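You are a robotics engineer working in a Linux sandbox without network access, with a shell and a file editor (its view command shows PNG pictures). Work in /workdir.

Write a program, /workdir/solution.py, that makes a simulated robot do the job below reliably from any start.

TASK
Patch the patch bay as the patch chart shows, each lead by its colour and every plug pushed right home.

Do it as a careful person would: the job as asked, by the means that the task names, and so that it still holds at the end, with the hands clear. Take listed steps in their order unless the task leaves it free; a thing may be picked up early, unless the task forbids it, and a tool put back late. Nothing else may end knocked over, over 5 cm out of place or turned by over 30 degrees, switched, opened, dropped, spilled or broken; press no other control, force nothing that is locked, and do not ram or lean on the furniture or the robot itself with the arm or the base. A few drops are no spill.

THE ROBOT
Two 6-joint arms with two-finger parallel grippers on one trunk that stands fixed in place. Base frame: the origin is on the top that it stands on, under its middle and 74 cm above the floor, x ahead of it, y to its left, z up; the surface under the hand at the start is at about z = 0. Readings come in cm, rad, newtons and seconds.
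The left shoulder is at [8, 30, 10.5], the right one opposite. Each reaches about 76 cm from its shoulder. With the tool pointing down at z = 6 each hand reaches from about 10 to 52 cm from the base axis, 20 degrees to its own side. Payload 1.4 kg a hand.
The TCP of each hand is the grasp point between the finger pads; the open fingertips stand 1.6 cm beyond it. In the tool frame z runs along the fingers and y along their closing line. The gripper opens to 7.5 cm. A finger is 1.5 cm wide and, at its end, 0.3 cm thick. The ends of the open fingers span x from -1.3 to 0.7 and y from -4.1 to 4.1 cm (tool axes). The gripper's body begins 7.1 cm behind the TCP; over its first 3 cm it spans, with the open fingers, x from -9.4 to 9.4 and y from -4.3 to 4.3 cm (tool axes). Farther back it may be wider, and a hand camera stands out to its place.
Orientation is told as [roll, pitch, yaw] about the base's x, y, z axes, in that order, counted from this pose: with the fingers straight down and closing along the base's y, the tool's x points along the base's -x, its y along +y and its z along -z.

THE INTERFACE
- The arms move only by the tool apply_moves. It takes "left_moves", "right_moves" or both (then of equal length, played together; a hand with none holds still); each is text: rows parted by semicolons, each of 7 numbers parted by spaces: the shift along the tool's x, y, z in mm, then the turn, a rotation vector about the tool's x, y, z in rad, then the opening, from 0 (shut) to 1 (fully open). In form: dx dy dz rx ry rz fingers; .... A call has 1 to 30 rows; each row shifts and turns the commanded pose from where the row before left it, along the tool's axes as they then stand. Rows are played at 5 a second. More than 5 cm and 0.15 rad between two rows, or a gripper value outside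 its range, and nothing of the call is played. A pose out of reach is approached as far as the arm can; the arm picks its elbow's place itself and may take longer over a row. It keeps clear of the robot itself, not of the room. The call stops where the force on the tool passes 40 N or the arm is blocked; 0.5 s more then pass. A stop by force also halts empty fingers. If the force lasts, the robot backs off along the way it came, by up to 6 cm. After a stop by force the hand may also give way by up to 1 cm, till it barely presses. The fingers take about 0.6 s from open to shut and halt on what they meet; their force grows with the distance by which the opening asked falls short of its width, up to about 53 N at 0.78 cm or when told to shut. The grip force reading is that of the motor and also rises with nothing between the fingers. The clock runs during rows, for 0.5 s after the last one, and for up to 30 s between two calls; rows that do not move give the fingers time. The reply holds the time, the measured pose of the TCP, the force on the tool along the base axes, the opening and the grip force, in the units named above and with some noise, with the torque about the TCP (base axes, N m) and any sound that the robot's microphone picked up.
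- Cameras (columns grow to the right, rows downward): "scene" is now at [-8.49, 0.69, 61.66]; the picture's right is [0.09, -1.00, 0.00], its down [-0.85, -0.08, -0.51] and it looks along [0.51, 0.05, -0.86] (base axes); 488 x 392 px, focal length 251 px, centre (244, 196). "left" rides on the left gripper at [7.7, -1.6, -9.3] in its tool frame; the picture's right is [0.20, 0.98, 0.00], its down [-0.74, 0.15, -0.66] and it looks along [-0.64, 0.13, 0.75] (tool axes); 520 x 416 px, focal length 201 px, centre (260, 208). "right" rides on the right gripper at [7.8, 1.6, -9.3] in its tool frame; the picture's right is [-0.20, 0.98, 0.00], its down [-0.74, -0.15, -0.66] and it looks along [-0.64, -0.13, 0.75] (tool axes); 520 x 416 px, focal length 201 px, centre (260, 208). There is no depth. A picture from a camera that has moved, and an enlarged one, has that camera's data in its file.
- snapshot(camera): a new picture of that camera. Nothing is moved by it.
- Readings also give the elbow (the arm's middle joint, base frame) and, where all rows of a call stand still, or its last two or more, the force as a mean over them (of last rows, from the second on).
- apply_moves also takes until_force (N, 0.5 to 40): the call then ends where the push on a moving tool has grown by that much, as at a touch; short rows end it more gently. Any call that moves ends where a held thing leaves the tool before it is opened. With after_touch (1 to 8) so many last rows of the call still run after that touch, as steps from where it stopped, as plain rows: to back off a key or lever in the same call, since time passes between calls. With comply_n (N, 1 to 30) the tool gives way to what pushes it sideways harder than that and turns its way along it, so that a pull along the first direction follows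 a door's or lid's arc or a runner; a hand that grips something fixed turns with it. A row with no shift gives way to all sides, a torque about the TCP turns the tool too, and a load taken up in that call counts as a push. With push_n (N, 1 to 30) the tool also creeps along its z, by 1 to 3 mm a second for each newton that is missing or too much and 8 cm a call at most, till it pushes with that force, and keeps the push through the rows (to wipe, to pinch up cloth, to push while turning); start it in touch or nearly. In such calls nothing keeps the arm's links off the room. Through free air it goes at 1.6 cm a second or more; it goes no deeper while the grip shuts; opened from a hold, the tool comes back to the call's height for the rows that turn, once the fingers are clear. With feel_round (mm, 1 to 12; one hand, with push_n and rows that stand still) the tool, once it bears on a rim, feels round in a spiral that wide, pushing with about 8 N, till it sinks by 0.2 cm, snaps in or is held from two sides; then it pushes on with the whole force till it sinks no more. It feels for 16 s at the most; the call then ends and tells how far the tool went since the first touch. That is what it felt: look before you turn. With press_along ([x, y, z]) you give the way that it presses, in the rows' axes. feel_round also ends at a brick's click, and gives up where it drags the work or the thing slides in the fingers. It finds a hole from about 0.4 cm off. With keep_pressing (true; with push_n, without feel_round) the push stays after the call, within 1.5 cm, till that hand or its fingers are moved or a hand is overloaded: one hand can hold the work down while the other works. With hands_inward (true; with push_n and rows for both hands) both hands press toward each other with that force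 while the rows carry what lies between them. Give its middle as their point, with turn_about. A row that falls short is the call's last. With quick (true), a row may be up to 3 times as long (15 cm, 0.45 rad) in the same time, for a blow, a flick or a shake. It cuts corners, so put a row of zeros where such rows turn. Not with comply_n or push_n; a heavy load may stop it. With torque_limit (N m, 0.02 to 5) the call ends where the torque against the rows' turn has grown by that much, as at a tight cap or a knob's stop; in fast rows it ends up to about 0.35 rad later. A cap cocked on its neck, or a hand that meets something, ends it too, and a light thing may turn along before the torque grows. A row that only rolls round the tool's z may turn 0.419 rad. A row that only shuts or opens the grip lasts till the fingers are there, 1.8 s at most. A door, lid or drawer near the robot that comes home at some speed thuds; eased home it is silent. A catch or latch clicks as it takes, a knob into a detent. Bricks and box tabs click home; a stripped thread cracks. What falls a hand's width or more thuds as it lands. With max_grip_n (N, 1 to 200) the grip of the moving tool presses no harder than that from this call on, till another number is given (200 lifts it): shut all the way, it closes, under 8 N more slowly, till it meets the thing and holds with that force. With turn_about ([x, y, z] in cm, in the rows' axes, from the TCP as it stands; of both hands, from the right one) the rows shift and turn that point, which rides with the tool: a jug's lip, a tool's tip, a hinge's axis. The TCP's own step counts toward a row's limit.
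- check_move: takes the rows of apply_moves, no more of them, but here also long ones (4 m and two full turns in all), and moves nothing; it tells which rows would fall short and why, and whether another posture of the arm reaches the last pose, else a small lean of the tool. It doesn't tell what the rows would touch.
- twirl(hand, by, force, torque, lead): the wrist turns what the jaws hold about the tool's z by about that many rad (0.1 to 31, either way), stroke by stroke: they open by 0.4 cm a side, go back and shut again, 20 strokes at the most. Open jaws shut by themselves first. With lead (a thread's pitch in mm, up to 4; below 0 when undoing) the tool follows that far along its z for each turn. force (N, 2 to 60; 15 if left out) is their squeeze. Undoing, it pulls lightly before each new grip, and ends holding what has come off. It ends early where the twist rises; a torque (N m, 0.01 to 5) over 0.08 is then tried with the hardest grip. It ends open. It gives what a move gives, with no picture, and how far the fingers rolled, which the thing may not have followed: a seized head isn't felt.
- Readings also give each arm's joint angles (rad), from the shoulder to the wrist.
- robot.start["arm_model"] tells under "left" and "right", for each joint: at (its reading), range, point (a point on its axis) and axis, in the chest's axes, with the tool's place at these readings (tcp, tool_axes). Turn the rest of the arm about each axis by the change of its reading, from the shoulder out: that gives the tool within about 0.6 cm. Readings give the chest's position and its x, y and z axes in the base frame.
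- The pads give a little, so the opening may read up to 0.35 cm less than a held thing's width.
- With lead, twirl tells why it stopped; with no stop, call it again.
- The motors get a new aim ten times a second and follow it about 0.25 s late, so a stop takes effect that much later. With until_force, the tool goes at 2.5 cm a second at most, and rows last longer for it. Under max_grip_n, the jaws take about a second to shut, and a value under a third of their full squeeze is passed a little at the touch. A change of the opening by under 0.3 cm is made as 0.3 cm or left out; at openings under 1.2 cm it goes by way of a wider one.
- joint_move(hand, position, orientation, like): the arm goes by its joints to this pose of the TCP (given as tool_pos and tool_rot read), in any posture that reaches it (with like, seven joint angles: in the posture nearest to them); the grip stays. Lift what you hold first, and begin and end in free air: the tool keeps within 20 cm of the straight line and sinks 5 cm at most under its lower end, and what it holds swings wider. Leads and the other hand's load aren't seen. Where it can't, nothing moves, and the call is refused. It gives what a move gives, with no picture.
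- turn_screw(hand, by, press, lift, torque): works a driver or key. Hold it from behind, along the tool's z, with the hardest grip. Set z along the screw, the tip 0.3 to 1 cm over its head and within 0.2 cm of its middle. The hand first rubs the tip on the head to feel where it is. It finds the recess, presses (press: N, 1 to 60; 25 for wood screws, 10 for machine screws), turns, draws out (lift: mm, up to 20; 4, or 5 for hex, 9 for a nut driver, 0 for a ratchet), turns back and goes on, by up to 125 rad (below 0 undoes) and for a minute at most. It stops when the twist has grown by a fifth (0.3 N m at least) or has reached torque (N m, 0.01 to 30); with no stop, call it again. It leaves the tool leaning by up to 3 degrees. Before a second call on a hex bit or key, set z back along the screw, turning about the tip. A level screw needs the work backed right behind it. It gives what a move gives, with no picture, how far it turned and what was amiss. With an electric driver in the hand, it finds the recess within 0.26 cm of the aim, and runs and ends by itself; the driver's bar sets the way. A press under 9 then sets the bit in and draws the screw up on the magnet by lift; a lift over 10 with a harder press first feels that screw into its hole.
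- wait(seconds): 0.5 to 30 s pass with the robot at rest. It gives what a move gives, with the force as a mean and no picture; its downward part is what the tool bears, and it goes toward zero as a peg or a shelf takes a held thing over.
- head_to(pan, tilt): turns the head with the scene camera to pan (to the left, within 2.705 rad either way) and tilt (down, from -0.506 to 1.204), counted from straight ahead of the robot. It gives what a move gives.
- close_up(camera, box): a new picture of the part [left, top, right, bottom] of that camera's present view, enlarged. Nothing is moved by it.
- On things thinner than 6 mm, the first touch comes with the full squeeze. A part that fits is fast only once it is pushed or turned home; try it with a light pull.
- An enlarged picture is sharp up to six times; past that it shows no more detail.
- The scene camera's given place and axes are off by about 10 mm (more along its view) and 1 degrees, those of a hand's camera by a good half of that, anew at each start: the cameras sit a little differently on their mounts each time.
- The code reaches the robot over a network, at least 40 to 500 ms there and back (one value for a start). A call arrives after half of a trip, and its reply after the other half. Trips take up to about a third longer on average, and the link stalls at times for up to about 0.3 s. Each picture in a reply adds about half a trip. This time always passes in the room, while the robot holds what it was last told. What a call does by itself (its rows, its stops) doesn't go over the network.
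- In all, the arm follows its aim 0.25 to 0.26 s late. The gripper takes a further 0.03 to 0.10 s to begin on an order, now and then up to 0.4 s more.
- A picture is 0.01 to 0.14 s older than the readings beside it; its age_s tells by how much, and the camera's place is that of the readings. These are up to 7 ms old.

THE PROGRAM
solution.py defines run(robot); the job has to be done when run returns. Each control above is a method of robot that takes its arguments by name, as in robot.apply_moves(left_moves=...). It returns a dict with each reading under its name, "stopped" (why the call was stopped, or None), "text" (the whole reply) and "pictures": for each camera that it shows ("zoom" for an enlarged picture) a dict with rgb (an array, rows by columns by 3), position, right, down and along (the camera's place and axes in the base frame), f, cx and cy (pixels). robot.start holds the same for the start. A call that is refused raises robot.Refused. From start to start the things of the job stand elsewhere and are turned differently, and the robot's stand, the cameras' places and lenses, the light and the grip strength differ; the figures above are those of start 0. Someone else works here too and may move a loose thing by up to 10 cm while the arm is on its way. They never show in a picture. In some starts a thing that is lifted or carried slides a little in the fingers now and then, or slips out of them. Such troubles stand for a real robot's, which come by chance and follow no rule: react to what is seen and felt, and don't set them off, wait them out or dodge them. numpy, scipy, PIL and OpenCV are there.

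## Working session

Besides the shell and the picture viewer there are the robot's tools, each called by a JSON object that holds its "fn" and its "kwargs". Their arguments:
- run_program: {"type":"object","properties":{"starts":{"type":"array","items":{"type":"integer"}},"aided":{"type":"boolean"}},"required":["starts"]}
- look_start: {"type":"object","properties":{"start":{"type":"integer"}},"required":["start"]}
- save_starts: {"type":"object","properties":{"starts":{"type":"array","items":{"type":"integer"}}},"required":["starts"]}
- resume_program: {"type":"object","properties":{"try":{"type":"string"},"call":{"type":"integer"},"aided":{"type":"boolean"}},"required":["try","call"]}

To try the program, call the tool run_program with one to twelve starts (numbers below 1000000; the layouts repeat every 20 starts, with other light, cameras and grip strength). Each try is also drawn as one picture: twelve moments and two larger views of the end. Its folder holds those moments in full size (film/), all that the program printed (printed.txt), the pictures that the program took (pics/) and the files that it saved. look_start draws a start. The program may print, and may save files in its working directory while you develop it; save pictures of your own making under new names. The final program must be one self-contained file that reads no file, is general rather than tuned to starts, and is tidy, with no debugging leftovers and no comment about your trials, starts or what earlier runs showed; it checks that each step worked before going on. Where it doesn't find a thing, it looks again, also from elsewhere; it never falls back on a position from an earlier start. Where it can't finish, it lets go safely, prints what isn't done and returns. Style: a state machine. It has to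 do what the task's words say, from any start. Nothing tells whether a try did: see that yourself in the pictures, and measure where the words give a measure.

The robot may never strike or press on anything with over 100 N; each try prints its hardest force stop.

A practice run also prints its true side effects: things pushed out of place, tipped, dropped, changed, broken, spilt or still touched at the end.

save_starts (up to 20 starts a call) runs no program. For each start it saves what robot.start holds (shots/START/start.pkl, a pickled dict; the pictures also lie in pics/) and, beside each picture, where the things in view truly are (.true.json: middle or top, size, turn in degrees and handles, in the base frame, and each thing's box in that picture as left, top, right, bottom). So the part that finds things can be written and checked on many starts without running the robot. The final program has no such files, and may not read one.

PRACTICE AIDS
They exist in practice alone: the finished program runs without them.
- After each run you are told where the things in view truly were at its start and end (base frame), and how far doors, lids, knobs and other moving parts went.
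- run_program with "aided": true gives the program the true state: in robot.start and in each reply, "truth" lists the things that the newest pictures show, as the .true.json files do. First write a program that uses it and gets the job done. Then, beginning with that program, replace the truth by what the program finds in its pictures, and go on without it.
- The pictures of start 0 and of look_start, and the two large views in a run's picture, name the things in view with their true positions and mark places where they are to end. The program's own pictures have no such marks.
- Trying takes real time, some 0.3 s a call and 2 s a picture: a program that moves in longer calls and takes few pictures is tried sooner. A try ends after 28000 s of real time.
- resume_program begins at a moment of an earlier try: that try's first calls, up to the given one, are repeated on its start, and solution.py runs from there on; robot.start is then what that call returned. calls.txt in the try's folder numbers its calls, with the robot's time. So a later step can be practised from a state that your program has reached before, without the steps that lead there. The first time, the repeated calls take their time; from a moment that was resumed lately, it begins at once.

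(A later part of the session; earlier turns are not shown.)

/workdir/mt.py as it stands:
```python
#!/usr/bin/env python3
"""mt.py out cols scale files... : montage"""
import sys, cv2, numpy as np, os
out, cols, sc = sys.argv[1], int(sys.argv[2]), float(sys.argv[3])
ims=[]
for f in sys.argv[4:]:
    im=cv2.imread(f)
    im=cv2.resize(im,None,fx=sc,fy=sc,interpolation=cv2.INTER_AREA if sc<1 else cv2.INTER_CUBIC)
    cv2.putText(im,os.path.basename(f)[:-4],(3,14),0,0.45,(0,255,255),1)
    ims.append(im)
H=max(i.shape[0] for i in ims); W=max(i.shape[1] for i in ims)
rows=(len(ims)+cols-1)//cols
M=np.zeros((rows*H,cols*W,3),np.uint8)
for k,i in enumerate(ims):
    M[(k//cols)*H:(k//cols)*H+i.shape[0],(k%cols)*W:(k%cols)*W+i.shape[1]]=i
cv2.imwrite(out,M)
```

{"fn": "run_program", "kwargs": {"starts": [128,129,130,131,133,134,135,136]}}

```text
start 128: the program ran to its end; ended at 2316 s after 1450 calls; force stops 1, the hardest at 40 N; side effects: none; picture: runs/043_start128/film.png
truly, at the start (base frame, cm): red lead middle [46.2, 27.2, 0.6]; red plug middle [39.2, 26.7, 0.7], turned -83.0 degrees; red plug middle [39.7, 22.4, 0.7], turned -83.0 degrees; blue lead middle [33.8, 29.0, 0.3]; blue plug middle [22.6, 30.2, 0.7], turned -92.0 degrees; blue plug middle [22.4, 25.8, 0.7], turned -92.0 degrees; yellow lead middle [50.9, -23.9, 0.6]; yellow plug middle [41.9, -17.2, 0.8], turned 48.0 degrees; yellow plug middle [39.7, -22.4, 0.7], turned 86.0 degrees; green lead middle [45.0, -32.7, 0.3]; green plug middle [33.4, -31.0, 0.7], turned -88.0 degrees; green plug middle [33.8, -35.4, 0.7], turned -88.0 degrees; white lead middle [32.2, 37.8, 0.3]; white plug middle [20.6, 37.1, 0.7], turned -97.0 degrees; tailpiece middle [43.1, -39.0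, 0.7], turned -90.0 degrees; guitar bridge middle [30.5, -39.0, 0.7], turned -90.0 degrees
truly, at the end (base frame, cm): red lead middle [35.7, 13.7, 8.5]; red plug middle [35.2, 17.0, 3.1], turned 33.0 degrees; red plug middle [37.5, 11.7, 6.4], turned 100.0 degrees; blue lead middle [38.1, 11.7, 9.5]; blue plug middle [38.4, 7.7, 6.4], turned 113.0 degrees; blue plug middle [32.6, 10.6, 6.4], turned 0.0 degrees; yellow lead middle [39.6, -0.5, 9.1]; yellow plug middle [36.0, -5.0, 6.4], turned -150.0 degrees; yellow plug middle [39.2, 3.8, 6.4], turned -105.0 degrees; green lead middle [38.5, 2.2, 8.7]; green plug middle [40.8, -4.0, 6.6], turned -92.0 degrees; green plug middle [33.5, 6.7, 6.4], turned 49.0 degrees; white lead middle [38.7, -3.6, 9.7]; white plug middle [41.7, -7.9, 6.4], turned 127.0 degrees; white plug middle [35.1, -1.1, 6.4], turned 174.0 degrees; guitar bridge middle [30.5, -39.0, 0.7], turned -90.0 degrees
Chart (back jack, front jack): {'red': (1, 3), 'blue': (2, 1), 'yellow': (3, 5), 'green': (5, 2), 'white': (6, 4)}
APPROACH: the green plug lies where the right hand cannot take it
APPROACH: the green plug lies where the right hand cannot take it
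APPROACH: the green plug lies where the right hand cannot take it
PULL: the green plug doesn't go home
APPROACH: the red plug isn't where it was seen
APPROACH: the red plug isn't where it was seen
APPROACH: the red plug isn't where it was seen
APPROACH: the red plug lies where the right hand cannot take it
APPROACH: the red plug lies where the right hand cannot take it
APPROACH: the red plug lies where the right hand cannot take it
APPROACH: the red plug lies where the right hand cannot take it
APPROACH: the red plug lies where the right hand cannot take it
APPROACH: the red plug lies where the right hand cannot take it
APPROACH: the red plug lies where the right hand cannot take it
PICK: something holds the right hand back
APPROACH: the red plug lies where the right hand cannot take it
APPROACH: the red plug isn't where it was seen
Not done: red in front jack 3

start 129: the program ran to its end; ended at 913 s after 670 calls; force stops 0; side effects: none; picture: runs/043_start129/film.png
truly, at the start (base frame, cm): red lead middle [34.7, 25.9, 0.3]; red plug middle [23.6, 29.3, 0.7], turned -96.0 degrees; red plug middle [23.1, 24.9, 0.7], turned -96.0 degrees; blue lead middle [44.9, 32.6, 0.3]; blue plug middle [34.7, 38.1, 0.7], turned -107.0 degrees; blue plug middle [33.4, 33.9, 0.7], turned -107.0 degrees; yellow lead middle [33.5, -14.5, 0.3]; yellow plug middle [22.3, -11.2, 0.7], turned -96.0 degrees; yellow plug middle [21.9, -15.6, 0.7], turned -96.0 degrees; green lead middle [47.1, -22.3, 0.3]; green plug middle [35.7, -21.2, 0.7], turned -68.0 degrees; green plug middle [37.3, -25.3, 0.7], turned -68.0 degrees; white lead middle [40.2, 46.4, 0.3]; white plug middle [28.8, 48.9, 0.7], turned -91.0 degrees; white plug middle [28.7, 44.5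, 0.7], turned -91.0 degrees; tailpiece middle [43.1, -34.0, 0.7], turned -90.0 degrees
truly, at the end (base frame, cm): red lead middle [33.2, 14.2, 8.5]; red plug middle [30.5, 17.4, 6.4], turned 123.0 degrees; red plug middle [27.3, 8.5, 6.4], turned 99.0 degrees; blue lead middle [28.5, 18.3, 10.6]; blue plug middle [31.3, 13.5, 6.4], turned 162.0 degrees; blue plug middle [25.6, 16.4, 6.4], turned -146.0 degrees; yellow lead middle [28.1, 6.5, 9.3]; yellow plug middle [28.9, 0.7, 6.4], turned -63.0 degrees; yellow plug middle [32.1, 9.6, 6.4], turned 78.0 degrees; green lead middle [33.5, 7.5, 9.1]; green plug middle [33.8, 1.8, 6.4], turned -5.0 degrees; green plug middle [26.4, 12.5, 6.4], turned 73.0 degrees; white lead middle [28.2, -1.1, 10.0]; white plug middle [34.6, -2.2, 6.4], turned 96.0 degrees; white plug middle [28.1, 4.7, 6.4], turned 166.0 degrees; guitar bridge middle [30.5, -34.0, 0.7], turned -90.0 degrees
Chart (back jack, front jack): {'red': (1, 3), 'blue': (2, 1), 'yellow': (3, 5), 'green': (5, 2), 'white': (6, 4)}
All leads are patched.

start 130: the program ran to its end; ended at 925 s after 636 calls; force stops 1, the hardest at 40 N; side effects: none; picture: runs/043_start130/film.png
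truly, at the start (base frame, cm): red lead middle [46.1, 25.8, 0.5]; red plug middle [38.9, 23.5, 0.7], turned -72.0 degrees; red plug middle [40.2, 19.3, 0.7], turned -72.0 degrees; blue lead middle [36.6, 28.6, 0.3]; blue plug middle [25.8, 32.8, 0.7], turned -100.0 degrees; blue plug middle [25.0, 28.5, 0.7], turned -100.0 degrees; yellow lead middle [51.0, -19.5, 0.3]; yellow plug middle [39.5, -17.6, 0.7], turned -89.0 degrees; yellow plug middle [39.6, -22.0, 0.7], turned -89.0 degrees; green lead middle [31.2, -25.0, 0.3]; green plug middle [21.0, -19.5, 0.7], turned -107.0 degrees; green plug middle [19.7, -23.7, 0.7], turned -107.0 degrees; white lead middle [28.4, 46.1, 0.3]; tailpiece middle [43.1, -39.0, 0.7], turned -90.0 degrees; guitar bridge middle [30.5, -39.0, 0.7], turned -90.0 degrees; pickup ring middle [42.7, -45.3, 0.5], turned -90.0 degrees
truly, at the end (base frame, cm): red lead middle [34.1, 6.6, 9.1]; red plug middle [28.4, 3.0, 6.4], turned 108.0 degrees; red plug middle [34.2, 10.4, 6.4], turned -121.0 degrees; blue lead middle [30.2, 8.9, 9.2]; blue plug middle [33.7, 6.4, 6.4], turned 117.0 degrees; blue plug middle [29.2, 10.9, 6.5], turned -35.0 degrees; yellow lead middle [34.8, -2.4, 10.0]; yellow plug middle [27.5, -5.0, 6.4], turned -35.0 degrees; yellow plug middle [33.3, 2.4, 6.4], turned 48.0 degrees; green lead middle [31.8, -0.2, 9.4]; green plug middle [32.5, -5.5, 6.4], turned 156.0 degrees; green plug middle [28.8, 6.9, 6.4], turned 56.0 degrees; white lead middle [31.9, -5.8, 9.9]; white plug middle [28.0, -1.0, 6.4], turned 46.0 degrees; white plug middle [32.1, -9.5, 6.4], turned 87.0 degrees; guitar bridge middle [30.5, -39.0, 0.7], turned -90.0 degrees
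Chart (back jack, front jack): {'red': (1, 3), 'blue': (2, 1), 'yellow': (3, 5), 'green': (5, 2), 'white': (6, 4)}
All leads are patched.

start 131: the program ran to its end; ended at 2027 s after 1314 calls; force stops 0; side effects: none; picture: runs/043_start131/film.png
truly, at the start (base frame, cm): red lead middle [47.5, 21.9, 0.3]; red plug middle [37.2, 24.0, 0.7], turned -94.0 degrees; red plug middle [36.9, 19.6, 0.7], turned -94.0 degrees; blue lead middle [50.3, 30.4, 0.3]; blue plug middle [38.9, 33.1, 0.7], turned -92.0 degrees; blue plug middle [38.8, 28.7, 0.7], turned -92.0 degrees; yellow lead middle [44.9, -20.2, 0.3]; yellow plug middle [33.9, -18.4, 0.7], turned -90.0 degrees; yellow plug middle [33.9, -22.8, 0.7], turned -90.0 degrees; green lead middle [47.5, -35.2, 0.3]; green plug middle [38.5, -28.3, 0.7], turned -122.0 degrees; green plug middle [36.2, -32.0, 0.7], turned -122.0 degrees; white lead middle [27.4, 26.3, 0.3]; white plug middle [16.4, 30.1, 0.7], turned -98.0 degrees; white plug middle [15.8, 25.7, 0.7], turned -98.0 degrees; tailpiece middle [43.1, -39.0, 0.7], turned -90.0 degrees
truly, at the end (base frame, cm): red lead middle [37.2, 4.5, 10.0]; red plug middle [29.7, 3.2, 6.4], turned 109.0 degrees; red plug middle [36.8, 9.3, 6.4], turned -66.0 degrees; blue lead middle [32.9, 7.3, 8.6]; blue plug middle [35.6, 5.5, 6.4], turned 93.0 degrees; blue plug middle [32.0, 10.8, 6.4], turned 178.0 degrees; yellow lead middle [30.8, -2.7, 9.4]; yellow plug middle [27.3, -4.5, 6.4], turned 165.0 degrees; yellow plug middle [34.4, 1.7, 6.4], turned 21.0 degrees; green lead middle [33.1, 0.7, 10.0]; green plug middle [30.8, 7.0, 6.4], turned -114.0 degrees; green plug middle [32.1, -6.0, 6.4], turned 166.0 degrees; white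 lead middle [29.7, -5.4, 10.3]; white plug middle [28.5, -0.7, 6.4], turned -130.0 degrees; white plug middle [30.9, -9.8, 6.4], turned 143.0 degrees; guitar bridge middle [30.5, -39.0, 0.7], turned -90.0 degrees
Chart (back jack, front jack): {'red': (1, 3), 'blue': (2, 1), 'yellow': (3, 5), 'green': (5, 2), 'white': (6, 4)}
TAKE: the yellow plug has left the fingers
PICK: a move was cut short: stopped in row 2 (left hand): the held thing left the tool; the commanded pose is now the measured one
APPROACH: the blue plug lies where the left hand cannot take it
APPROACH: the blue plug lies where the left hand cannot take it
PULL: the green plug doesn't go home
PULL: the green plug doesn't go home
PULL: the green plug doesn't go home
PULL: the green plug doesn't go home
PULL: the green plug doesn't go home
APPROACH: the green plug lies where the right hand cannot take it
APPROACH: the green plug lies where the right hand cannot take it
APPROACH: the green plug lies where the right hand cannot take it
APPROACH: the green plug lies where the right hand cannot take it
APPROACH: the green plug lies where the right hand cannot take it
TAKE: a move was cut short: out of reach
APPROACH: the white plug lies where the left hand cannot take it
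All leads are patched.

start 133: the program ran to its end; ended at 1702 s after 1182 calls; force stops 2, the hardest at 40 N; side effects: none; picture: runs/043_start133/film.png
truly, at the start (base frame, cm): red lead middle [52.8, 15.9, 0.3]; red plug middle [43.6, 23.0, 0.7], turned -117.0 degrees; red plug middle [41.6, 19.1, 0.7], turned -117.0 degrees; blue lead middle [33.7, 28.6, 0.3]; blue plug middle [22.2, 30.2, 0.7], turned -87.0 degrees; blue plug middle [22.4, 25.8, 0.7], turned -87.0 degrees; yellow lead middle [43.3, -21.1, 0.3]; yellow plug middle [34.9, -17.9, 0.7], turned -125.0 degrees; yellow plug middle [32.4, -21.5, 0.7], turned -125.0 degrees; green lead middle [29.2, -33.6, 0.3]; green plug middle [21.0, -25.6, 0.7], turned -127.0 degrees; green plug middle [18.3, -29.1, 0.7], turned -127.0 degrees; white lead middle [34.4, 38.1, 0.3]; white plug middle [23.2, 41.1, 0.7], turned -94.0 degrees; white plug middle [22.9, 36.7, 0.7], turned -94.0 degrees; tailpiece middle [43.1, -39.0, 0.7], turned -90.0 degrees
truly, at the end (base frame, cm): red lead middle [33.4, 6.2, 9.3]; red plug middle [26.6, 3.6, 6.4], turned 115.0 degrees; red plug middle [31.8, 11.4, 6.4], turned -179.0 degrees; blue lead middle [31.3, 11.1, 10.4]; blue plug middle [31.7, 7.4, 6.4], turned 88.0 degrees; blue plug middle [26.8, 11.5, 6.4], turned -124.0 degrees; yellow lead middle [32.3, -2.6, 9.7]; yellow plug middle [26.3, -4.5, 6.4], turned 80.0 degrees; yellow plug middle [31.6, 3.4, 6.4], turned 60.0 degrees; green lead middle [27.6, 1.9, 8.8]; green plug middle [31.3, -4.6, 6.4], turned -167.0 degrees; green plug middle [26.7, 7.5, 6.4], turned 85.0 degrees; white lead middle [24.1, -6.8, 10.1]; white plug middle [31.2, -8.6, 6.4], turned 97.0 degrees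; white plug middle [26.5, -0.5, 6.4], turned -175.0 degrees; guitar bridge middle [30.5, -39.0, 0.7], turned -90.0 degrees
Chart (back jack, front jack): {'red': (1, 3), 'blue': (2, 1), 'yellow': (3, 5), 'green': (5, 2), 'white': (6, 4)}
TAKE: the right hand doesn't get round the blue plug
TAKE: a move was cut short: out of reach
TAKE: a move was cut short: out of reach
TAKE: the left hand doesn't get round the green plug
TAKE: the left hand doesn't get round the green plug
TAKE: a move was cut short: out of reach
PICK: the green plug isn't under the hand
PICK: the green plug isn't under the hand
APPROACH: the green plug lies where the right hand cannot take it
APPROACH: the green plug isn't where it was seen
APPROACH: the green plug lies where the right hand cannot take it
APPROACH: the green plug lies where the right hand cannot take it
APPROACH: the green plug lies where the right hand cannot take it
APPROACH: the white plug lies where the left hand cannot take it
APPROACH: the white plug lies where the left hand cannot take it
PULL: the white plug doesn't go home
All leads are patched.

start 134: the program ran to its end; ended at 1052 s after 699 calls; force stops 2, the hardest at 40 N; side effects: none; picture: runs/043_start134/film.png
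truly, at the start (base frame, cm): red lead middle [41.0, 25.0, 0.3]; red plug middle [29.4, 23.8, 0.7], turned -73.0 degrees; red plug middle [30.7, 19.6, 0.7], turned -73.0 degrees; blue lead middle [28.9, 28.0, 0.3]; blue plug middle [17.3, 27.2, 0.7], turned -75.0 degrees; blue plug middle [18.4, 22.9, 0.7], turned -75.0 degrees; yellow lead middle [43.4, -22.9, 0.3]; yellow plug middle [32.6, -18.6, 0.7], turned -101.0 degrees; yellow plug middle [31.8, -22.9, 0.7], turned -100.0 degrees; green lead middle [32.4, -27.8, 0.3]; green plug middle [20.8, -28.8, 0.7], turned -74.0 degrees; green plug middle [22.0, -33.1, 0.7], turned -74.0 degrees; white lead middle [36.2, 39.1, 0.3]; white plug middle [25.3, 43.3, 0.7], turned -100.0 degrees; white plug middle [24.6, 38.9, 0.7], turned -100.0 degrees; tailpiece middle [43.1, -39.0, 0.7], turned -90.0 degrees
truly, at the end (base frame, cm): red lead middle [35.6, 4.9, 8.8]; red plug middle [29.7, 1.3, 6.5], turned 122.0 degrees; red plug middle [32.4, 10.3, 6.4], turned -143.0 degrees; blue lead middle [35.0, 5.5, 11.6]; blue plug middle [27.6, 9.0, 6.4], turned 93.0 degrees; blue plug middle [33.4, 6.4, 6.4], turned 137.0 degrees; yellow lead middle [33.2, -1.4, 9.6]; yellow plug middle [31.9, -6.5, 6.4], turned -1.0 degrees; yellow plug middle [34.5, 2.6, 6.4], turned 76.0 degrees; green lead middle [37.4, 0.1, 12.1]; green plug middle [36.7, -5.1, 6.4], turned 2.0 degrees; green plug middle [28.6, 5.1, 6.4], turned 54.0 degrees; white lead middle [37.5, -6.4, 9.7]; white plug middle [37.7, -9.0, 6.4], turned 106.0 degrees; white plug middle [30.8, -2.6, 6.4], turned -114.0 degrees; guitar bridge middle [30.5, -39.0, 0.7], turned -90.0 degrees
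Chart (back jack, front jack): {'red': (1, 3), 'blue': (2, 1), 'yellow': (3, 5), 'green': (5, 2), 'white': (6, 4)}
PULL: the red plug doesn't go home
APPROACH: the green plug lies where the right hand cannot take it
All leads are patched.

start 135: the program ran to its end; ended at 1554 s after 982 calls; force stops 0; side effects: none; picture: runs/043_start135/film.png
truly, at the start (base frame, cm): red lead middle [38.1, 19.7, 0.3]; red plug middle [26.8, 16.9, 0.7], turned -63.0 degrees; red plug middle [28.8, 13.0, 0.7], turned -63.0 degrees; blue lead middle [50.7, 24.5, 0.3]; blue plug middle [40.7, 30.0, 0.7], turned -109.0 degrees; blue plug middle [38.9, 25.7, 0.7], turned -108.0 degrees; yellow lead middle [49.5, -23.9, 0.3]; yellow plug middle [37.7, -22.8, 0.7], turned -74.0 degrees; yellow plug middle [38.9, -27.0, 0.7], turned -74.0 degrees; green lead middle [33.9, -27.8, 0.3]; green plug middle [22.9, -26.7, 0.7], turned -54.0 degrees; green plug middle [25.5, -30.3, 0.7], turned -54.0 degrees; white lead middle [33.2, 30.9, 0.3]; white plug middle [21.8, 30.3, 0.7], turned -76.0 degrees; white plug middle [22.5, 25.9, 0.7], turned -76.0 degrees; tailpiece middle [43.1, -44.0, 0.7], turned -90.0 degrees
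truly, at the end (base frame, cm): red lead middle [34.3, -0.3, 8.7]; red plug middle [27.4, -2.8, 6.4], turned 132.0 degrees; red plug middle [32.9, 4.8, 6.4], turned -164.0 degrees; blue lead middle [33.5, 4.6, 11.4]; blue plug middle [32.7, 0.8, 6.4], turned 147.0 degrees; blue plug middle [27.9, 5.1, 6.4], turned 175.0 degrees; yellow lead middle [28.0, -5.4, 8.4]; yellow plug middle [32.4, -3.2, 6.4], turned 74.0 degrees; yellow plug middle [26.8, -10.9, 6.4], turned 125.0 degrees; green lead middle [33.5, -5.8, 8.9]; green plug middle [27.7, 1.1, 6.4], turned 7.0 degrees; green plug middle [31.8, -11.2, 6.4], turned 10.0 degrees; white lead middle [30.3, -10.0, 9.1]; white plug middle [31.5, -15.2, 6.4], turned 101.0 degrees; white plug middle [27.1, -6.8, 6.4], turned -167.0 degrees; guitar bridge middle [30.5, -44.0, 0.7], turned -90.0 degrees
Chart (back jack, front jack): {'red': (1, 3), 'blue': (2, 1), 'yellow': (3, 5), 'green': (5, 2), 'white': (6, 4)}
APPROACH: the yellow plug lies where the right hand cannot take it
APPROACH: the yellow plug lies where the right hand cannot take it
APPROACH: the yellow plug lies where the right hand cannot take it
APPROACH: the yellow plug lies where the right hand cannot take it
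APPROACH: the yellow plug lies where the right hand cannot take it
PICK: the yellow plug lies where the left hand cannot take it
APPROACH: the yellow plug lies where the left hand cannot take it
TAKE: a move was cut short: out of reach
RECOVER: a move was cut short: out of reach
TAKE: the right hand doesn't get round the yellow plug
TAKE: the right hand doesn't get round the yellow plug
TAKE: the right hand doesn't get round the yellow plug
All leads are patched.

start 136: the program ran to its end; ended at 1157 s after 720 calls; force stops 3, the hardest at 40 N; side effects: none; picture: runs/043_start136/film.png
truly, at the start (base frame, cm): red lead middle [49.3, 16.3, 0.3]; red plug middle [41.6, 19.8, 0.7], turned -115.0 degrees; red plug middle [39.8, 15.8, 0.7], turned -115.0 degrees; blue lead middle [39.4, 19.4, 0.3]; blue plug middle [28.5, 23.6, 0.7], turned -100.0 degrees; blue plug middle [27.8, 19.2, 0.7], turned -100.0 degrees; yellow lead middle [50.9, -27.1, 0.3]; yellow plug middle [39.5, -24.7, 0.7], turned -91.0 degrees; yellow plug middle [39.4, -29.1, 0.7], turned -91.0 degrees; green lead middle [37.3, -25.4, 0.3]; green plug middle [26.0, -27.9, 0.7], turned -67.0 degrees; green plug middle [27.8, -32.0, 0.7], turned -67.0 degrees; white lead middle [27.9, 30.6, 0.3]; white plug middle [17.3, 35.1, 0.7], turned -102.0 degrees; white plug middle [16.4, 30.9, 0.7], turned -102.0 degrees; tailpiece middle [43.1, -44.0, 0.7], turned -90.0 degrees
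truly, at the end (base frame, cm): red lead middle [33.0, 1.8, 9.0]; red plug middle [26.7, 0.2, 6.4], turned 116.0 degrees; red plug middle [31.7, 8.2, 6.4], turned -81.0 degrees; blue lead middle [33.6, 5.9, 9.8]; blue plug middle [31.7, 4.2, 6.4], turned 127.0 degrees; blue plug middle [26.7, 8.2, 6.4], turned -159.0 degrees; yellow lead middle [30.5, -0.6, 10.1]; yellow plug middle [26.7, -7.8, 6.4], turned 60.0 degrees; yellow plug middle [31.7, 0.2, 6.4], turned 79.0 degrees; green lead middle [32.4, -0.3, 9.4]; green plug middle [31.7, -7.8, 6.4], turned -116.0 degrees; green plug middle [26.7, 4.2, 6.4], turned 62.0 degrees; white lead middle [32.6, -5.6, 13.5]; white plug middle [26.7, -3.8, 6.4], turned 29.0 degrees; white plug middle [31.7, -11.8, 6.4], turned 114.0 degrees; guitar bridge middle [30.5, -44.0, 0.7], turned -90.0 degrees
Chart (back jack, front jack): {'red': (1, 3), 'blue': (2, 1), 'yellow': (3, 5), 'green': (5, 2), 'white': (6, 4)}
APPROACH: the yellow plug lies where the right hand cannot take it
APPROACH: the yellow plug lies where the right hand cannot take it
APPROACH: the yellow plug lies where the right hand cannot take it
All leads are patched.
```

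```bash
cd /workdir && python sm.py 043 | cut -c1-250 | sed 's/APPROACH the \(\w*\) plug lies where the \(\w*\) hand cannot take it/CANT \2/' ; grep -n "force on the tool\|thud\|left the tool" runs/043*/log.txt | cut -c1-200
```

```text
## 043_start128
 t15 #6 yellow OF TA DR
 t94 #15 yellow AI02#20 EN.... PR 14:1.97 18s:3.00 OK 3.02 OF TA AI14#35 EN.... PR 14:2.00 18s:3.05 OK 3.05
 t216 #46 green OF TA DR
 t289 #55 green !!#54 CANT right DR
 t322 #57 green !!#56 CANT right DR
 t352 #59 green !!#58 CANT right DR
 t383 #61 green AI11#66 EN....... PR 14:2.00 18:2.96 20:2.96 REG PR 14:2.70 18:2.98 20:2.98 PU !!#83 PULL the green plug doesn't go home AI11#87 EN.............. PR 14:2.02 18:2.68 20:2.67 REG PR 14s:3.01 OK 2.99 OF TA AI04#118 EN..... PR 14:2.02 18s
 t634 #130 white OF TA DR
 t707 #138 white AI05#143 EN.... PR 14:1.86 18s:2.99 OK 2.98 OF TA AI13#158 EN.......................... PR 14:1.93 18s:2.99 OK 2.98
 t904 #196 blue OF TA DR
 t972 #205 blue AI01#210 EN.... PR 14:2.06 18s:3.04 OK 3.02 OF TA AI10#225 EN...... PR 14:2.42 18s:3.02 OK 3.02
 t1103 #238 red SH
 t1134 #243 red OF TA DR
 t1203 #251 red !!#252 APPROACH the red plug isn't where it was seen DR
 t1243 #255 red !!#256 APPROACH the red plug isn't where it was seen DR
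 t1281 #259 red !!#260 APPROACH the red plug isn't where it was seen DR
 t1319 #263 red !!#262 CANT right DR
 t1343 #265 red !!#264 CANT right
 t1368 #268 red SH
 t1407 #274 red OF TA <stalled> DR
 t1494 #288 red !!#287 CANT right DR
 t1522 #290 red !!#291 CANT right DR
 t1572 #294 red !!#293 CANT right DR
 t1598 #296 red !!#295 CANT right DR
 t1626 #298 red !!#299 CANT right
 t1672 #303 red SH
 t1702 #308 red !!#308 PICK something holds the right hand back
 t1732 #312 red SH
 t1769 #317 red SH
 t1808 #323 red OF TA DR
 t1900 #337 red !!#336 CANT right AI00#340 EN.... PR 14:2.01 18s:3.15 OK 3.24 REV PU AI00#360 EN..... PR 14:2.71 18s:3.30 OK 3.20 REV PU AI00#381 EN.... PR 14:2.08 18s:3.24 OK 3.25 REV PU AI00#401 E
 t2300 #457 red !!#458 APPROACH the red plug isn't where it was seen
 seated 14
## 043_start129
 t12 #6 yellow OF TA DR
 t82 #15 yellow AI02#20 EN.... PR 14:1.96 18s:3.02 OK 3.02 OF TA AI14#36 EN.... PR 14:1.97 18s:3.02 OK 3.02
 t185 #47 green OF TA DR
 t252 #56 green AI11#61 EN.... PR 14:1.89 18s:3.02 OK 2.89 OF TA AI04#76 EN.... PR 14:1.98 18s:3.01 OK 3.01
 t356 #87 blue OF TA DR
 t416 #96 blue AI01#101 EN.... PR 14:2.06 18s:3.02 OK 2.87 OF TA AI10#117 EN..... PR 14:2.29 18s:2.99 OK 2.99
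 t531 #129 white OF TA DR
 t594 #137 white AI05#142 EN.... PR 14:1.94 18s:3.06 OK 3.02 OF TA AI13#158 EN........ PR 14:1.96 18s:3.07 OK 3.08
 t716 #174 red SH
 t743 #179 red OF TA DR
 t808 #190 red AI00#195 EN.... PR 14:2.10 18s:3.13 OK 3.11 OF TA AI12#211 EN....... PR 14:1.97 18s:3.03 OK 3.03
 seated 10
## 043_start130
 t13 #6 yellow OF TA DR
 t86 #15 yellow AI02#20 EN.... PR 14:1.99 18s:3.02 OK 3.03 OF TA AI14#36 EN.... PR 14:2.02 18s:3.03 OK 3.02
 t195 #47 red OF TA DR
 t261 #55 red AI12#60 EN.... PR 14:1.92 18s:2.99 OK 3.00 OF TA AI00#75 EN.... PR 14:2.01 18s:3.01 OK 3.01
 t369 #86 green OF TA DR
 t431 #94 green AI11#99 EN.... PR 14:2.00 18s:3.03 OK 3.02 OF TA AI04#114 EN.... PR 14:2.02 18s:3.04 OK 3.01
 t540 #125 blue OF TA DR
 t606 #134 blue AI01#139 EN.... PR 14:1.85 18:2.98 20:3.00 REG PR 14s:3.01 OK 3.01 OF TA AI10#159 EN.... PR 14:2.10 18s:2.97 OK 2.99
 t732 #170 white OF TA DR
 t801 #179 white AI05#184 EN....... PR 14:1.93 18s:3.09 OK 3.00 OF TA AI13#203 EN.... PR 14:1.95 18s:3.04 OK 3.04
 seated 10
## 043_start131
 t13 #6 yellow OF TA DR
 t88 #14 yellow AI02#19 EN.... PR 14:2.02 18s:3.05 OK 3.02 OF TA !!#29 TAKE the yellow plug has left the fingers
 t185 #33 yellow !!#34 PICK a move was cut short: stopped in row 2 (left hand): the held thing left the tool; the c
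 t217 #38 yellow OF TA AI14#47 EN.... PR 14:2.02 18s:3.02 OK 3.03
 t305 #58 red OF TA DR
 t369 #66 red AI12#73 EN.... PR 14:2.01 18s:3.02 OK 3.00 OF TA AI00#88 EN.... PR 14:1.98 18s:3.03 OK 2.97
 t483 #99 blue OF TA DR
 t549 #108 blue !!#107 CANT left DR
 t578 #110 blue !!#109 CANT left DR
 t606 #112 blue AI01#117 EN.... PR 14:1.90 18s:2.98 OK 2.94 OF TA AI10#132 EN.... PR 14:2.39 18:2.85 20:2.98 REG PR 14s:3.02 OK 3.00
 t736 #148 green OF TA DR
 t810 #156 green AI11#161 EN.... PR 14:1.98 18s:3.02 OK 3.02 OF TA AI04#176 EN.... PR 14:2.06 18:2.48 20:2.53 REG PR 14:2.49 18:2.55 20:2.64 PU !!#189 PULL the green plug doesn't go home AI04#193 EN........ PR 14:2.01 18:2.64 20:2.74 REG PR 14:2.68 1
 t1319 #289 green !!#288 CANT right DR
 t1349 #291 green !!#290 CANT right DR
 t1376 #293 green !!#292 CANT right DR
 t1403 #295 green !!#294 CANT right DR
 t1430 #297 green !!#296 CANT right
 t1450 #300 green OF TA !!#304 TAKE a move was cut short: out of reach OF TA DR
 t1561 #313 green AI11#320 EN........ PR 14:1.94 18s:3.05 OK 3.03 OF TA AI04#340 EN............... PR 14:2.04 18s:3.03 OK 3.00
 t1729 #363 white SH
 t1768 #370 white SH
 t1815 #378 white OF TA DR
 t1882 #387 white !!#386 CANT left DR
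 t1910 #389 white AI05#394 EN..... PR 14:1.99 18s:2.93 OK 3.04 OF TA AI13#410 EN.... PR 14:2.32 18s:3.07 OK 3.10
 seated 11
## 043_start133
 t12 #6 yellow OF TA DR
 t82 #15 yellow AI02#22 EN.... PR 14:1.93 18s:3.03 OK 3.02 OF TA AI14#38 EN.... PR 14:2.02 18s:3.01 OK 3.01
 t194 #49 red OF TA DR
 t261 #58 red AI12#63 EN.... PR 14:2.04 18s:3.00 OK 3.00 OF TA AI00#78 EN..... PR 14:2.02 18s:3.01 OK 3.01
 t369 #90 blue OF TA <gap 2.38> <stalled> <gap 2.00> !!#102 TAKE the right hand doesn't get round the blue plug OF TA DR
 t493 #110 blue AI01#115 EN..... PR 14:1.99 18s:3.01 OK 3.02 OF TA AI10#131 EN.... PR 14:2.02 18s:3.06 OK 3.01
 t599 #142 green OF TA DR
 t664 #151 green AI11#156 EN.... PR 14:2.01 18s:3.03 OK 2.98 OF TA <gap 2.52> <stalled> !!#172 TAKE a move was cut short: out of reach OF TA <gap 2.95> <stalled> !!#180 TAKE a move was cut short: out of reach OF TA <gap 2.08> <stalled> !!#192 TAKE th
 t992 #216 green !!#217 PICK the green plug isn't under the hand
 t1015 #221 green !!#222 PICK the green plug isn't under the hand REV PU DR
 t1086 #234 green !!#233 CANT right DR
 t1110 #236 green !!#237 APPROACH the green plug isn't where it was seen DR
 t1150 #240 green !!#239 CANT right DR
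 t1177 #242 green !!#241 CANT right DR
 t1204 #244 green !!#243 CANT right
 t1226 #247 green OF TA DR
 t1307 #257 green AI04#262 EN..... PR 14:1.95 18s:3.00 OK 2.90 OF TA AI11#278 EN..... PR 14:2.05 18s:3.01 OK 3.03
 t1415 #290 white OF TA DR
 t1481 #299 white !!#298 CANT left DR
 t1510 #301 white !!#300 CANT left DR
 t1535 #303 white AI05#308 EN.... PR 14:2.09 18s:3.20 OK 3.21 OF TA AI13#323 EN....... PR 14:1.98 18:2.68 20:2.72 REG PR 14:2.68 18:2.73 20:2.75 PU !!#340 PULL the white plug doesn't go home AI13#344 EN..... PR 14:1.92 18s:3.08 OK 3.09
 seated 11
## 043_start134
 t13 #6 yellow OF TA DR
 t85 #14 yellow AI02#19 EN.... PR 14:2.01 18s:3.00 OK 3.00 OF TA AI14#34 EN..... PR 14:2.02 18s:3.06 OK 3.02
 t199 #46 red OF TA DR
 t268 #55 red AI12#60 EN....... PR 14:1.94 18:2.68 20:2.77 REG PR 14:2.74 18:2.98 20:2.99 PU !!#77 PULL the red plug doesn't go home AI12#81 EN...... PR 14:2.01 18:2.72 20s:3.00 OK 2.99 OF TA AI00#99 EN.... PR 14:1.97 18s:3.03 OK 3.05
 t456 #110 green OF TA DR
 t524 #119 green !!#118 CANT right DR
 t552 #121 green AI11#126 EN.... PR 14:1.98 18s:3.03 OK 3.03 OF TA AI04#141 EN.... PR 14:2.01 18s:3.03 OK 3.01
 t663 #152 blue OF TA DR
 t729 #161 blue AI01#166 EN.... PR 14:2.08 18s:3.01 OK 2.99 OF TA AI10#181 EN...... PR 14:2.04 18s:3.01 OK 3.00
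 t853 #194 white OF TA DR
 t925 #202 white AI05#207 EN.... PR 14:1.83 18s:3.05 OK 3.03 OF TA AI13#222 EN........ PR 14:1.94 18s:3.01 OK 3.03
 seated 10
## 043_start135
 t13 #6 green FR(0.29) SH
 t58 #11 green OF TA DR
 t124 #20 green AI11#25 EN.... PR 14:1.97 18s:3.02 OK 3.02 OF TA AI04#41 EN............ PR 14:2.04 18s:3.04 OK 3.03
 t267 #62 red OF TA DR
 t337 #70 red AI12#75 EN.... PR 14:2.37 18s:3.01 OK 3.02 OF TA AI00#91 EN.... PR 14:2.01 18s:3.01 OK 3.01
 t453 #102 yellow OF TA DR
 t520 #111 yellow !!#110 CANT right DR
 t551 #113 yellow !!#112 CANT right DR
 t580 #115 yellow !!#114 CANT right DR
 t611 #117 yellow !!#116 CANT right DR
 t636 #119 yellow !!#118 CANT right
 t656 #122 yellow OF TA DR
 t730 #135 yellow !!#136 PICK the yellow plug lies where the left hand cannot take it DR
 t775 #139 yellow !!#138 CANT left DR
 t802 #141 yellow AI14#146 EN..... PR 14:1.87 18s:3.00 OK 3.00 OF TA !!#159 TAKE a move was cut short: out of reach <recover back_off a move was cut short: out of reach> OF TA <gap 3.08> <stalled> <stalled> !!#171 TAKE the right hand doesn't get roun
 t1161 #222 blue OF TA DR
 t1234 #230 blue AI01#235 EN...... PR 14:2.41 18s:3.00 OK 3.00 OF TA AI10#253 EN.... PR 14:2.15 18s:3.01 OK 3.03
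 t1361 #264 white OF TA DR
 t1426 #272 white AI05#278 EN.... PR 14:1.90 18s:2.94 OK 3.09 OF TA AI13#294 EN........ PR 14:1.95 18s:3.01 OK 2.91
 seated 10
## 043_start136
 t14 #6 red OF TA DR
 t93 #15 red AI12#20 EN.... PR 14:2.64 18s:3.00 OK 3.00 OF TA AI00#35 EN.... PR 14:1.96 18s:3.00 OK 3.02
 t209 #46 blue OF TA DR
 t286 #54 blue AI01#59 EN........... PR 14:2.01 18s:3.00 OK 3.01 OF TA AI10#82 EN.... PR 14:2.03 18s:3.03 OK 3.01
 t424 #93 yellow OF TA DR
 t495 #102 yellow !!#101 CANT right DR
 t525 #104 yellow !!#103 CANT right DR
 t556 #106 yellow !!#105 CANT right DR
 t589 #108 yellow AI02#113 EN........... PR 14:1.95 18s:3.00 OK 3.00 OF TA AI14#136 EN.... PR 14:1.99 18s:3.01 OK 3.01
 t722 #147 green OF TA DR
 t794 #157 green AI11#162 EN.... PR 14:1.97 18s:3.01 OK 3.00 OF TA AI04#177 EN.... PR 14:2.01 18s:3.05 OK 3.04
 t913 #188 white SH
 t947 #193 white OF TA DR
 t1020 #201 white AI05#206 EN..... PR 14:1.92 18s:2.99 OK 3.05 OF TA AI13#224 EN.... PR 14:2.01 18s:3.03 OK 3.04
 seated 10
runs/043_start128/log.txt:957:  mv 916.2 l [19.69 26.58  1.84] lag [ 0.03 -0.3  -0.96] F [ 0 -1  1] gap 2.18 stops so far: 1, the hardest at 40 N stopped in row 9 (left hand): the force on the tool pa
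runs/043_start130/log.txt:403:  mv 358.9 r [34.31 10.55  8.34] lag [-3.82 -4.4  -7.48] F [-2 -2  0] gap 1.25 heard: snap stops so far: 1, the hardest at 40 N stopped in row 3 (right hand): the force o
runs/043_start131/log.txt:186:  mv 206.0 l [23.17  7.68  3.22] lag [ 0.21 -0.33  1.75] F [ 0  0 -1] gap 0.00 stopped in row 2 (left hand): the held thing left the tool; the commanded pose is now the m
runs/043_start131/log.txt:187:SETBACK PICK a move was cut short: stopped in row 2 (left hand): the held thing left the tool; the commanded pose is now the measured one
runs/043_start133/log.txt:691:  mv 589.5 r [27.32 11.49  8.16] lag [-2.51 -4.19 -6.69] F [-2 -6  0] gap 1.25 heard: snap stops so far: 1, the hardest at 40 N stopped in row 3 (right hand): the force o
runs/043_start133/log.txt:1395:  mv 1326.6 l [18.62  6.5   1.59] lag [-0.13  0.17 -0.85] F [1 0 0] gap 0.50 stops so far: 2, the hardest at 40 N stopped in row 1 (left hand): the force on the tool pas
runs/043_start134/log.txt:821:  mv 746.5 l [14.7  -6.34  2.35] lag [-0.05  0.14 -1.72] F [0 1 1] gap 0.62 stops so far: 1, the hardest at 40 N stopped in row 1 (left hand): the force on the tool passe
runs/043_start134/log.txt:1160:  mv 1041.5 r [31.06 -1.96  8.48] lag [-4.39 -4.27 -5.43] F [ 0 -1  2] gap 1.27 heard: snap stops so far: 2, the hardest at 40 N stopped in row 3 (right hand): the force
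runs/043_start136/log.txt:203:  mv 197.7 r [32.1   8.47  8.26] lag [-3.73 -4.31 -7.03] F [-1  0  0] gap 1.25 heard: snap stops so far: 1, the hardest at 40 N stopped in row 3 (right hand): the force o
runs/043_start136/log.txt:435:  mv 413.4 r [26.35  8.34  8.66] lag [-3.1  -3.88 -6.21] F [0 0 0] gap 1.27 heard: snap stops so far: 2, the hardest at 40 N stopped in row 3 (right hand): the force on t
runs/043_start136/log.txt:929:  mv 902.9 l [32.73 -6.42  7.32] lag [-3.48  4.11 -6.18] F [-2  3 -1] gap 1.25 heard: snap stops so far: 3, the hardest at 40 N stopped in row 3 (left hand): the force on
```

```bash
cd /workdir && for s in 128 131 133 134 135 136; do echo "## $s"; grep "edges\|scene bay" runs/043_start$s/log.txt | sed -n 2,3p; grep "^draw\|^SETBACK APPROACH\|^SETBACK PICK\|^loose" runs/043_start$s/log.txt | grep -B3 "^SETBACK" | grep -v "^--\|^loose" | sed 's/APPROACH the \(\w*\) plug lies where the \(\w*\) hand cannot take it/CANT \1 \2/' | paste -sd' ' | sed 's/ draw /\ndraw /g' | cut -c1-230; done
```

```text
## 128
edges ((49.07 0.02) (-90.00 0.00)) board [56.55 10.89 13.5 ] [ 0.9   0.03 -0.43]
scene bay [37.35  3.28  5.8 ] 11.90 24.00
draw [ 17.83 -15.52  33.52] -70 [18.   12.35  7.74] -90 [ 0.   -0.71 -0.71] likely [18.  -6.   0.7] False drawn [-5.06 12.81  0.  ] -15 [ 5.19 -5.06  0.  ] SETBACK CANT green right
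draw [ 25.11 -11.66  33.6 ] -70 [18.15 14.87  7.8 ] -40 [ 0.  0. -1.] likely [14.46  8.68  0.7 ] True drawn [ 2.19 -2.35  0.  ] 15 [ 8.02 -3.55  0.  ] SETBACK CANT green right
draw [ 17.86 -12.62  33.6 ] -70 [18.15 14.87  7.8 ] -40 [ 0.  0. -1.] likely [14.45  6.98  0.7 ] True drawn [-0.46 -0.68  0.  ] 8 [ 8.7  -4.01  0.  ] SETBACK CANT green right
draw [ 17.86 -12.62  33.6 ] -70 [18.   15.35  7.74] -90 [ 0.   -0.71 -0.71] likely [18.  -3.   0.7] False drawn [0. 0. 0.] 0 [18. -0.  0.] SETBACK APPROACH the red plug isn't where it was seen
draw [ 19.83 -18.52  33.52] -70 [20.    9.35  7.74] -90 [ 0.   -0.71 -0.71] likely [20.  -9.   0.7] False drawn [0. 0. 0.] 0 [18. -0.  0.] SETBACK APPROACH the red plug isn't where it was seen
draw [ 19.83 -18.52  33.52] -70 [20.    9.35  7.74] -90 [ 0.   -0.71 -0.71] likely [20.  -9.   0.7] False drawn [0. 0. 0.] 0 [18. -0.  0.] SETBACK APPROACH the red plug isn't where it was seen
draw [17.86 -9.62 33.6 ] -70 [18.   18.35  7.74] -90 [ 0.   -0.71 -0.71] likely [18.   0.   0.7] False drawn [ 0.43 15.99  0.  ] -8 [2.01 0.43 0.  ] SETBACK CANT red right
draw [17.86 -9.62 33.6 ] -70 [18.   18.35  7.74] -90 [ 0.   -0.71 -0.71] likely [18.   0.   0.7] False drawn [ 0.17 16.19  0.  ] -8 [1.81 0.17 0.  ] SETBACK CANT red right
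draw [ 17.83 -15.52  33.52] -70 [18.   12.35  7.74] -90 [ 0.   -0.71 -0.71] likely [18.  -6.   0.7] False drawn [ 4.52 13.3   0.  ] -8 [4.7  4.52 0.  ] SETBACK CANT red right
draw [ 19.07 -14.57  33.52] -70 [11.66 12.09  7.74] -15 [ 0.68 -0.18 -0.71] likely [17.58  8.62  0.7 ] True drawn [0. 0. 0.] 0 [4.7  4.52 0.  ] SETBACK CANT red right
draw [ 13.83 -18.52  33.52] -70 [13.66  9.09  7.74] -15 [ 0.68 -0.18 -0.71] likely [20.53 11.38  0.7 ] True drawn [0. 0. 0.] 0 [-2.38  6.53 -0.  ] SETBACK CANT red right
draw [ 15.83 -18.52  33.52] -70 [16.    9.35  7.74] -90 [ 0.   -0.71 -0.71] likely [16.  -9.   0.7] False drawn [ 4.22 12.96  0.  ] -15 [5.04 4.22 0.  ] SETBACK CANT red right
draw [ 25.83 -14.77  33.52] -70 [11.66  9.09  7.74] -15 [ 0.68 -0.18 -0.71] likely [18.18  6.74  0.7 ] True drawn [0. 0. 0.] 0 [5.04 4.22 0.  ] SETBACK CANT red right SETBACK PICK something holds the right hand back
draw [ 25.83 -11.77  33.52] -70 [11.66 12.09  7.74] -15 [ 0.68 -0.18 -0.71] likely [21.   -3.59  0.7 ] False drawn [-6.29 11.8  -0.  ] -15 [ 4.64  0.45 -0.  ] SETBACK CANT red right SETBACK APPROACH the red plug isn't where it was
## 131
edges ((47.07 0.02) (-39.86 0.04)) board [59.31  1.95 13.5 ] [ 0.9  -0.03 -0.43]
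scene bay [31.7   0.39  5.8 ] -16.40 23.80
drawn [-1.51 -6.72  0.  ] -8 [24.57  2.05  0.  ] SETBACK PICK a move was cut short: stopped in row 2 (left hand): the held thing left the tool; the commanded pose is now the measured one
draw [15.83 18.52 33.52] 70 [16.19 -8.95  7.8 ] 15 [ 0.  0. -1.] likely [16.   9.   0.7] False drawn [ 3.16 -6.3   0.  ] 15 [11.7  -3.16  0.  ] SETBACK CANT blue left
draw [13.83 18.52 33.52] 70 [14.19 -8.95  7.8 ] 15 [ 0.  0. -1.] likely [17.16  2.7   0.7 ] True drawn [-3.82  1.58  0.  ] -8 [13.28  0.66  0.  ] SETBACK CANT blue left
draw [13.86  3.13 33.6 ] -70 [28.   27.35  7.74] -90 [ 0.   -0.71 -0.71] likely [19.   11.41  0.7 ] False drawn [ 3.9  10.97  0.  ] 105 [ 6.55 -2.11  0.  ] SETBACK CANT green right
draw [ 13.96 -12.59  33.6 ] -85 [14.19 14.95  7.8 ] -15 [ 0.  0. -1.] likely [11.89  8.45  0.7 ] True drawn [-0.74 -0.3   0.  ] 0 [ 6.85 -2.85  0.  ] SETBACK CANT green right
draw [ 13.96 -12.59  33.6 ] -85 [14.15 14.87  7.8 ] -40 [ 0.  0. -1.] likely [11.15  8.15  0.7 ] True drawn [-0.    0.45 -0.  ] 0 [ 6.4  -2.85  0.  ] SETBACK CANT green right
draw [ 13.96 -12.59  33.6 ] -85 [14.19 14.95  7.8 ] -15 [ 0.  0. -1.] likely [11.15  8.6   0.7 ] True drawn [-0.34 -0.03  0.  ] 0 [ 6.42 -3.19  0.  ] SETBACK CANT green right
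draw [12.72 -8.64 33.6 ] -85 [20.08 17.82  7.8 ] -65 [ 0.  0. -1.] likely [15.26 12.62  0.7 ] True drawn [ 0.1   1.04 -0.  ] -7 [ 5.4  -3.35  0.  ] SETBACK CANT green right
draw [15.83 18.52 33.52] 70 [16.19 -8.95  7.8 ] 15 [ 0.  0. -1.] likely [16.   9.   0.7] False drawn [-3.01 -6.46  0.  ] 8 [11.54  3.01  0.  ] SETBACK CANT white left
## 133
edges ((48.25 -0.00) (-90.00 0.00)) board [56.97 -9.71 13.5 ] [ 0.9  -0.01 -0.43]
scene bay [29.21  1.8   5.8 ] -1.30 23.70
drawn [-4.29 -3.12  0.  ] -30 [21.12 -4.29  0.  ] SETBACK PICK the green plug isn't under the hand SETBACK PICK the green plug isn't under the hand
draw [ 21.07 -17.57  33.52] -70 [14.   8.8  7.8] -90 [ 0.  0. -1.] likely [14.59  9.53  0.7 ] True drawn [0. 0. 0.] 0 [-0.36  0.71 -0.  ] SETBACK CANT green right
draw [ 15.83 -18.52  33.52] -70 [16.    9.18  7.81] -90 [ 0.   -0.5  -0.87] likely [16.  -9.   0.7] False drawn [0. 0. 0.] 0 [18. -0.  0.] SETBACK APPROACH the green plug isn't where it was seen
draw [17.86 -9.62 33.6 ] -70 [18.   18.35  7.74] -90 [ 0.   -0.71 -0.71] likely [18.   0.   0.7] False drawn [ 1.89 11.75  0.  ] 135 [6.25 1.89 0.  ] SETBACK CANT green right
draw [12.72 -8.64 33.6 ] -85 [20.   18.35  7.74] -90 [ 0.   -0.71 -0.71] likely [20.21 11.48  0.7 ] True drawn [-0.05  0.06  0.  ] 23 [6.21 1.82 0.  ] SETBACK CANT green right
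draw [12.72 -8.64 33.6 ] -85 [20.   18.35  7.74] -90 [ 0.   -0.71 -0.71] likely [20.15 11.53  0.7 ] True drawn [-0.13 -0.01  0.  ] -8 [6.25 1.69 0.  ] SETBACK CANT green right
draw [15.83 18.52 33.52] 70 [16.   -9.35  7.74] 90 [ 0.    0.71 -0.71] likely [16.   9.   0.7] False drawn [ -4.39 -10.84   0.  ] 0 [7.16 4.39 0.  ] SETBACK CANT white left
draw [17.86 12.62 33.6 ] 70 [ 18.15 -14.87   7.8 ] 40 [ 0.  0. -1.] likely [13.61 -7.84  0.7 ] True drawn [-0.02  4.68  0.  ] -15 [11.84  4.41  0.  ] SETBACK CANT white left
## 134
edges ((48.68 -0.02) (-58.21 -0.06)) board [59.19 -0.8  13.5 ] [ 0.9   0.05 -0.43]
scene bay [33.38  0.41  5.8 ] 14.60 24.00
draw [ 17.83 -18.52  33.52] -70 [18.    9.35  7.74] -90 [ 0.   -0.71 -0.71] likely [18.  -9.   0.7] False drawn [-2.41 10.57  0.  ] 0 [ 7.43 -2.41  0.  ] SETBACK CANT green right
## 135
edges ((42.50 -0.00) (-90.00 0.00)) board [57.66 -0.45 13.5 ] [ 0.9   0.08 -0.43]
scene bay [29.7  -5.25  5.8 ] -4.00 23.70
draw [12.72 -8.64 33.6 ] -85 [20.   18.35  7.74] -90 [ 0.   -0.71 -0.71] likely [15.34  0.61  0.7 ] False drawn [ 6.34 -7.95  0.  ] 22 [24.04  8.18  0.  ] SETBACK CANT yellow right
draw [12.72 -8.64 33.6 ] -85 [20.   18.35  7.74] -90 [ 0.   -0.71 -0.71] likely [21.68 -7.34  0.7 ] True drawn [0.54 0.22 0.  ] -8 [23.69  8.65  0.  ] SETBACK CANT yellow right
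draw [12.72 -8.64 33.6 ] -85 [20.   18.35  7.74] -90 [ 0.   -0.71 -0.71] likely [22.22 -7.12  0.7 ] True drawn [-0.27 -0.23  0.  ] 8 [23.98  8.45  0.  ] SETBACK CANT yellow right
draw [ 15.83 -18.52  33.52] -70 [16.01  9.    7.83] -15 [ 0.25 -0.07 -0.97] likely [ 24.45 -14.98   0.7 ] True drawn [-3.76 -0.5   0.  ] -8 [24.48  4.69  0.  ] SETBACK CANT yellow right
draw [ 12.72 -11.64  33.6 ] -85 [20.  14.8  7.8] -90 [ 0.  0. -1.] likely [18.2  -9.86  0.7 ] True drawn [ 2.49 -4.88  0.  ] 15 [28.55  8.36  0.  ] SETBACK CANT yellow right
draw [19.07 17.57 33.52] 70 [11.73 -9.23  7.74] 40 [ 0.54  0.45 -0.71] likely [16.66  8.39  0.7 ] False drawn [-5.62  5.92 -0.  ] 30 [22.26  6.96 -0.  ] SETBACK PICK the yellow plug lies where the left hand cannot take it
draw [13.83 18.52 33.52] 70 [14.   -9.18  7.81] 90 [ 0.    0.5  -0.87] likely [14.   9.   0.7] False drawn [-4.09  5.15 -0.  ] 8 [23.15  4.09 -0.  ] SETBACK CANT yellow left
## 136
edges ((42.68 -0.02) (-65.82 -0.02)) board [59.35 -1.17 13.5 ] [ 0.9  -0.05 -0.43]
scene bay [28.92 -2.44  5.8 ] -1.40 23.90
draw [12.72 -8.64 33.6 ] -85 [20.   18.35  7.74] -90 [ 0.   -0.71 -0.71] likely [15.34  0.61  0.7 ] False drawn [ 4.07 -8.38  0.  ] 30 [25.04  6.1   0.  ] SETBACK CANT yellow right
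draw [12.72 -8.64 33.6 ] -85 [20.   18.35  7.74] -90 [ 0.   -0.71 -0.71] likely [19.41 -7.76  0.7 ] True drawn [ 0.53  0.7  -0.  ] 0 [24.23  6.43  0.  ] SETBACK CANT yellow right
draw [12.72 -8.64 33.6 ] -85 [20.   18.35  7.74] -90 [ 0.   -0.71 -0.71] likely [19.94 -7.07  0.7 ] True drawn [ 0.13 -0.13  0.  ] 0 [24.32  6.59  0.  ] SETBACK CANT yellow right
```

```bash
cd /workdir && rm -f v/a.png && python mt.py v/a.png 3 0.9 runs/043_start128/m{053,057,249,257,261,263,267,286,292,297,302,335}_*.jpg
```

```text
(no output)
```

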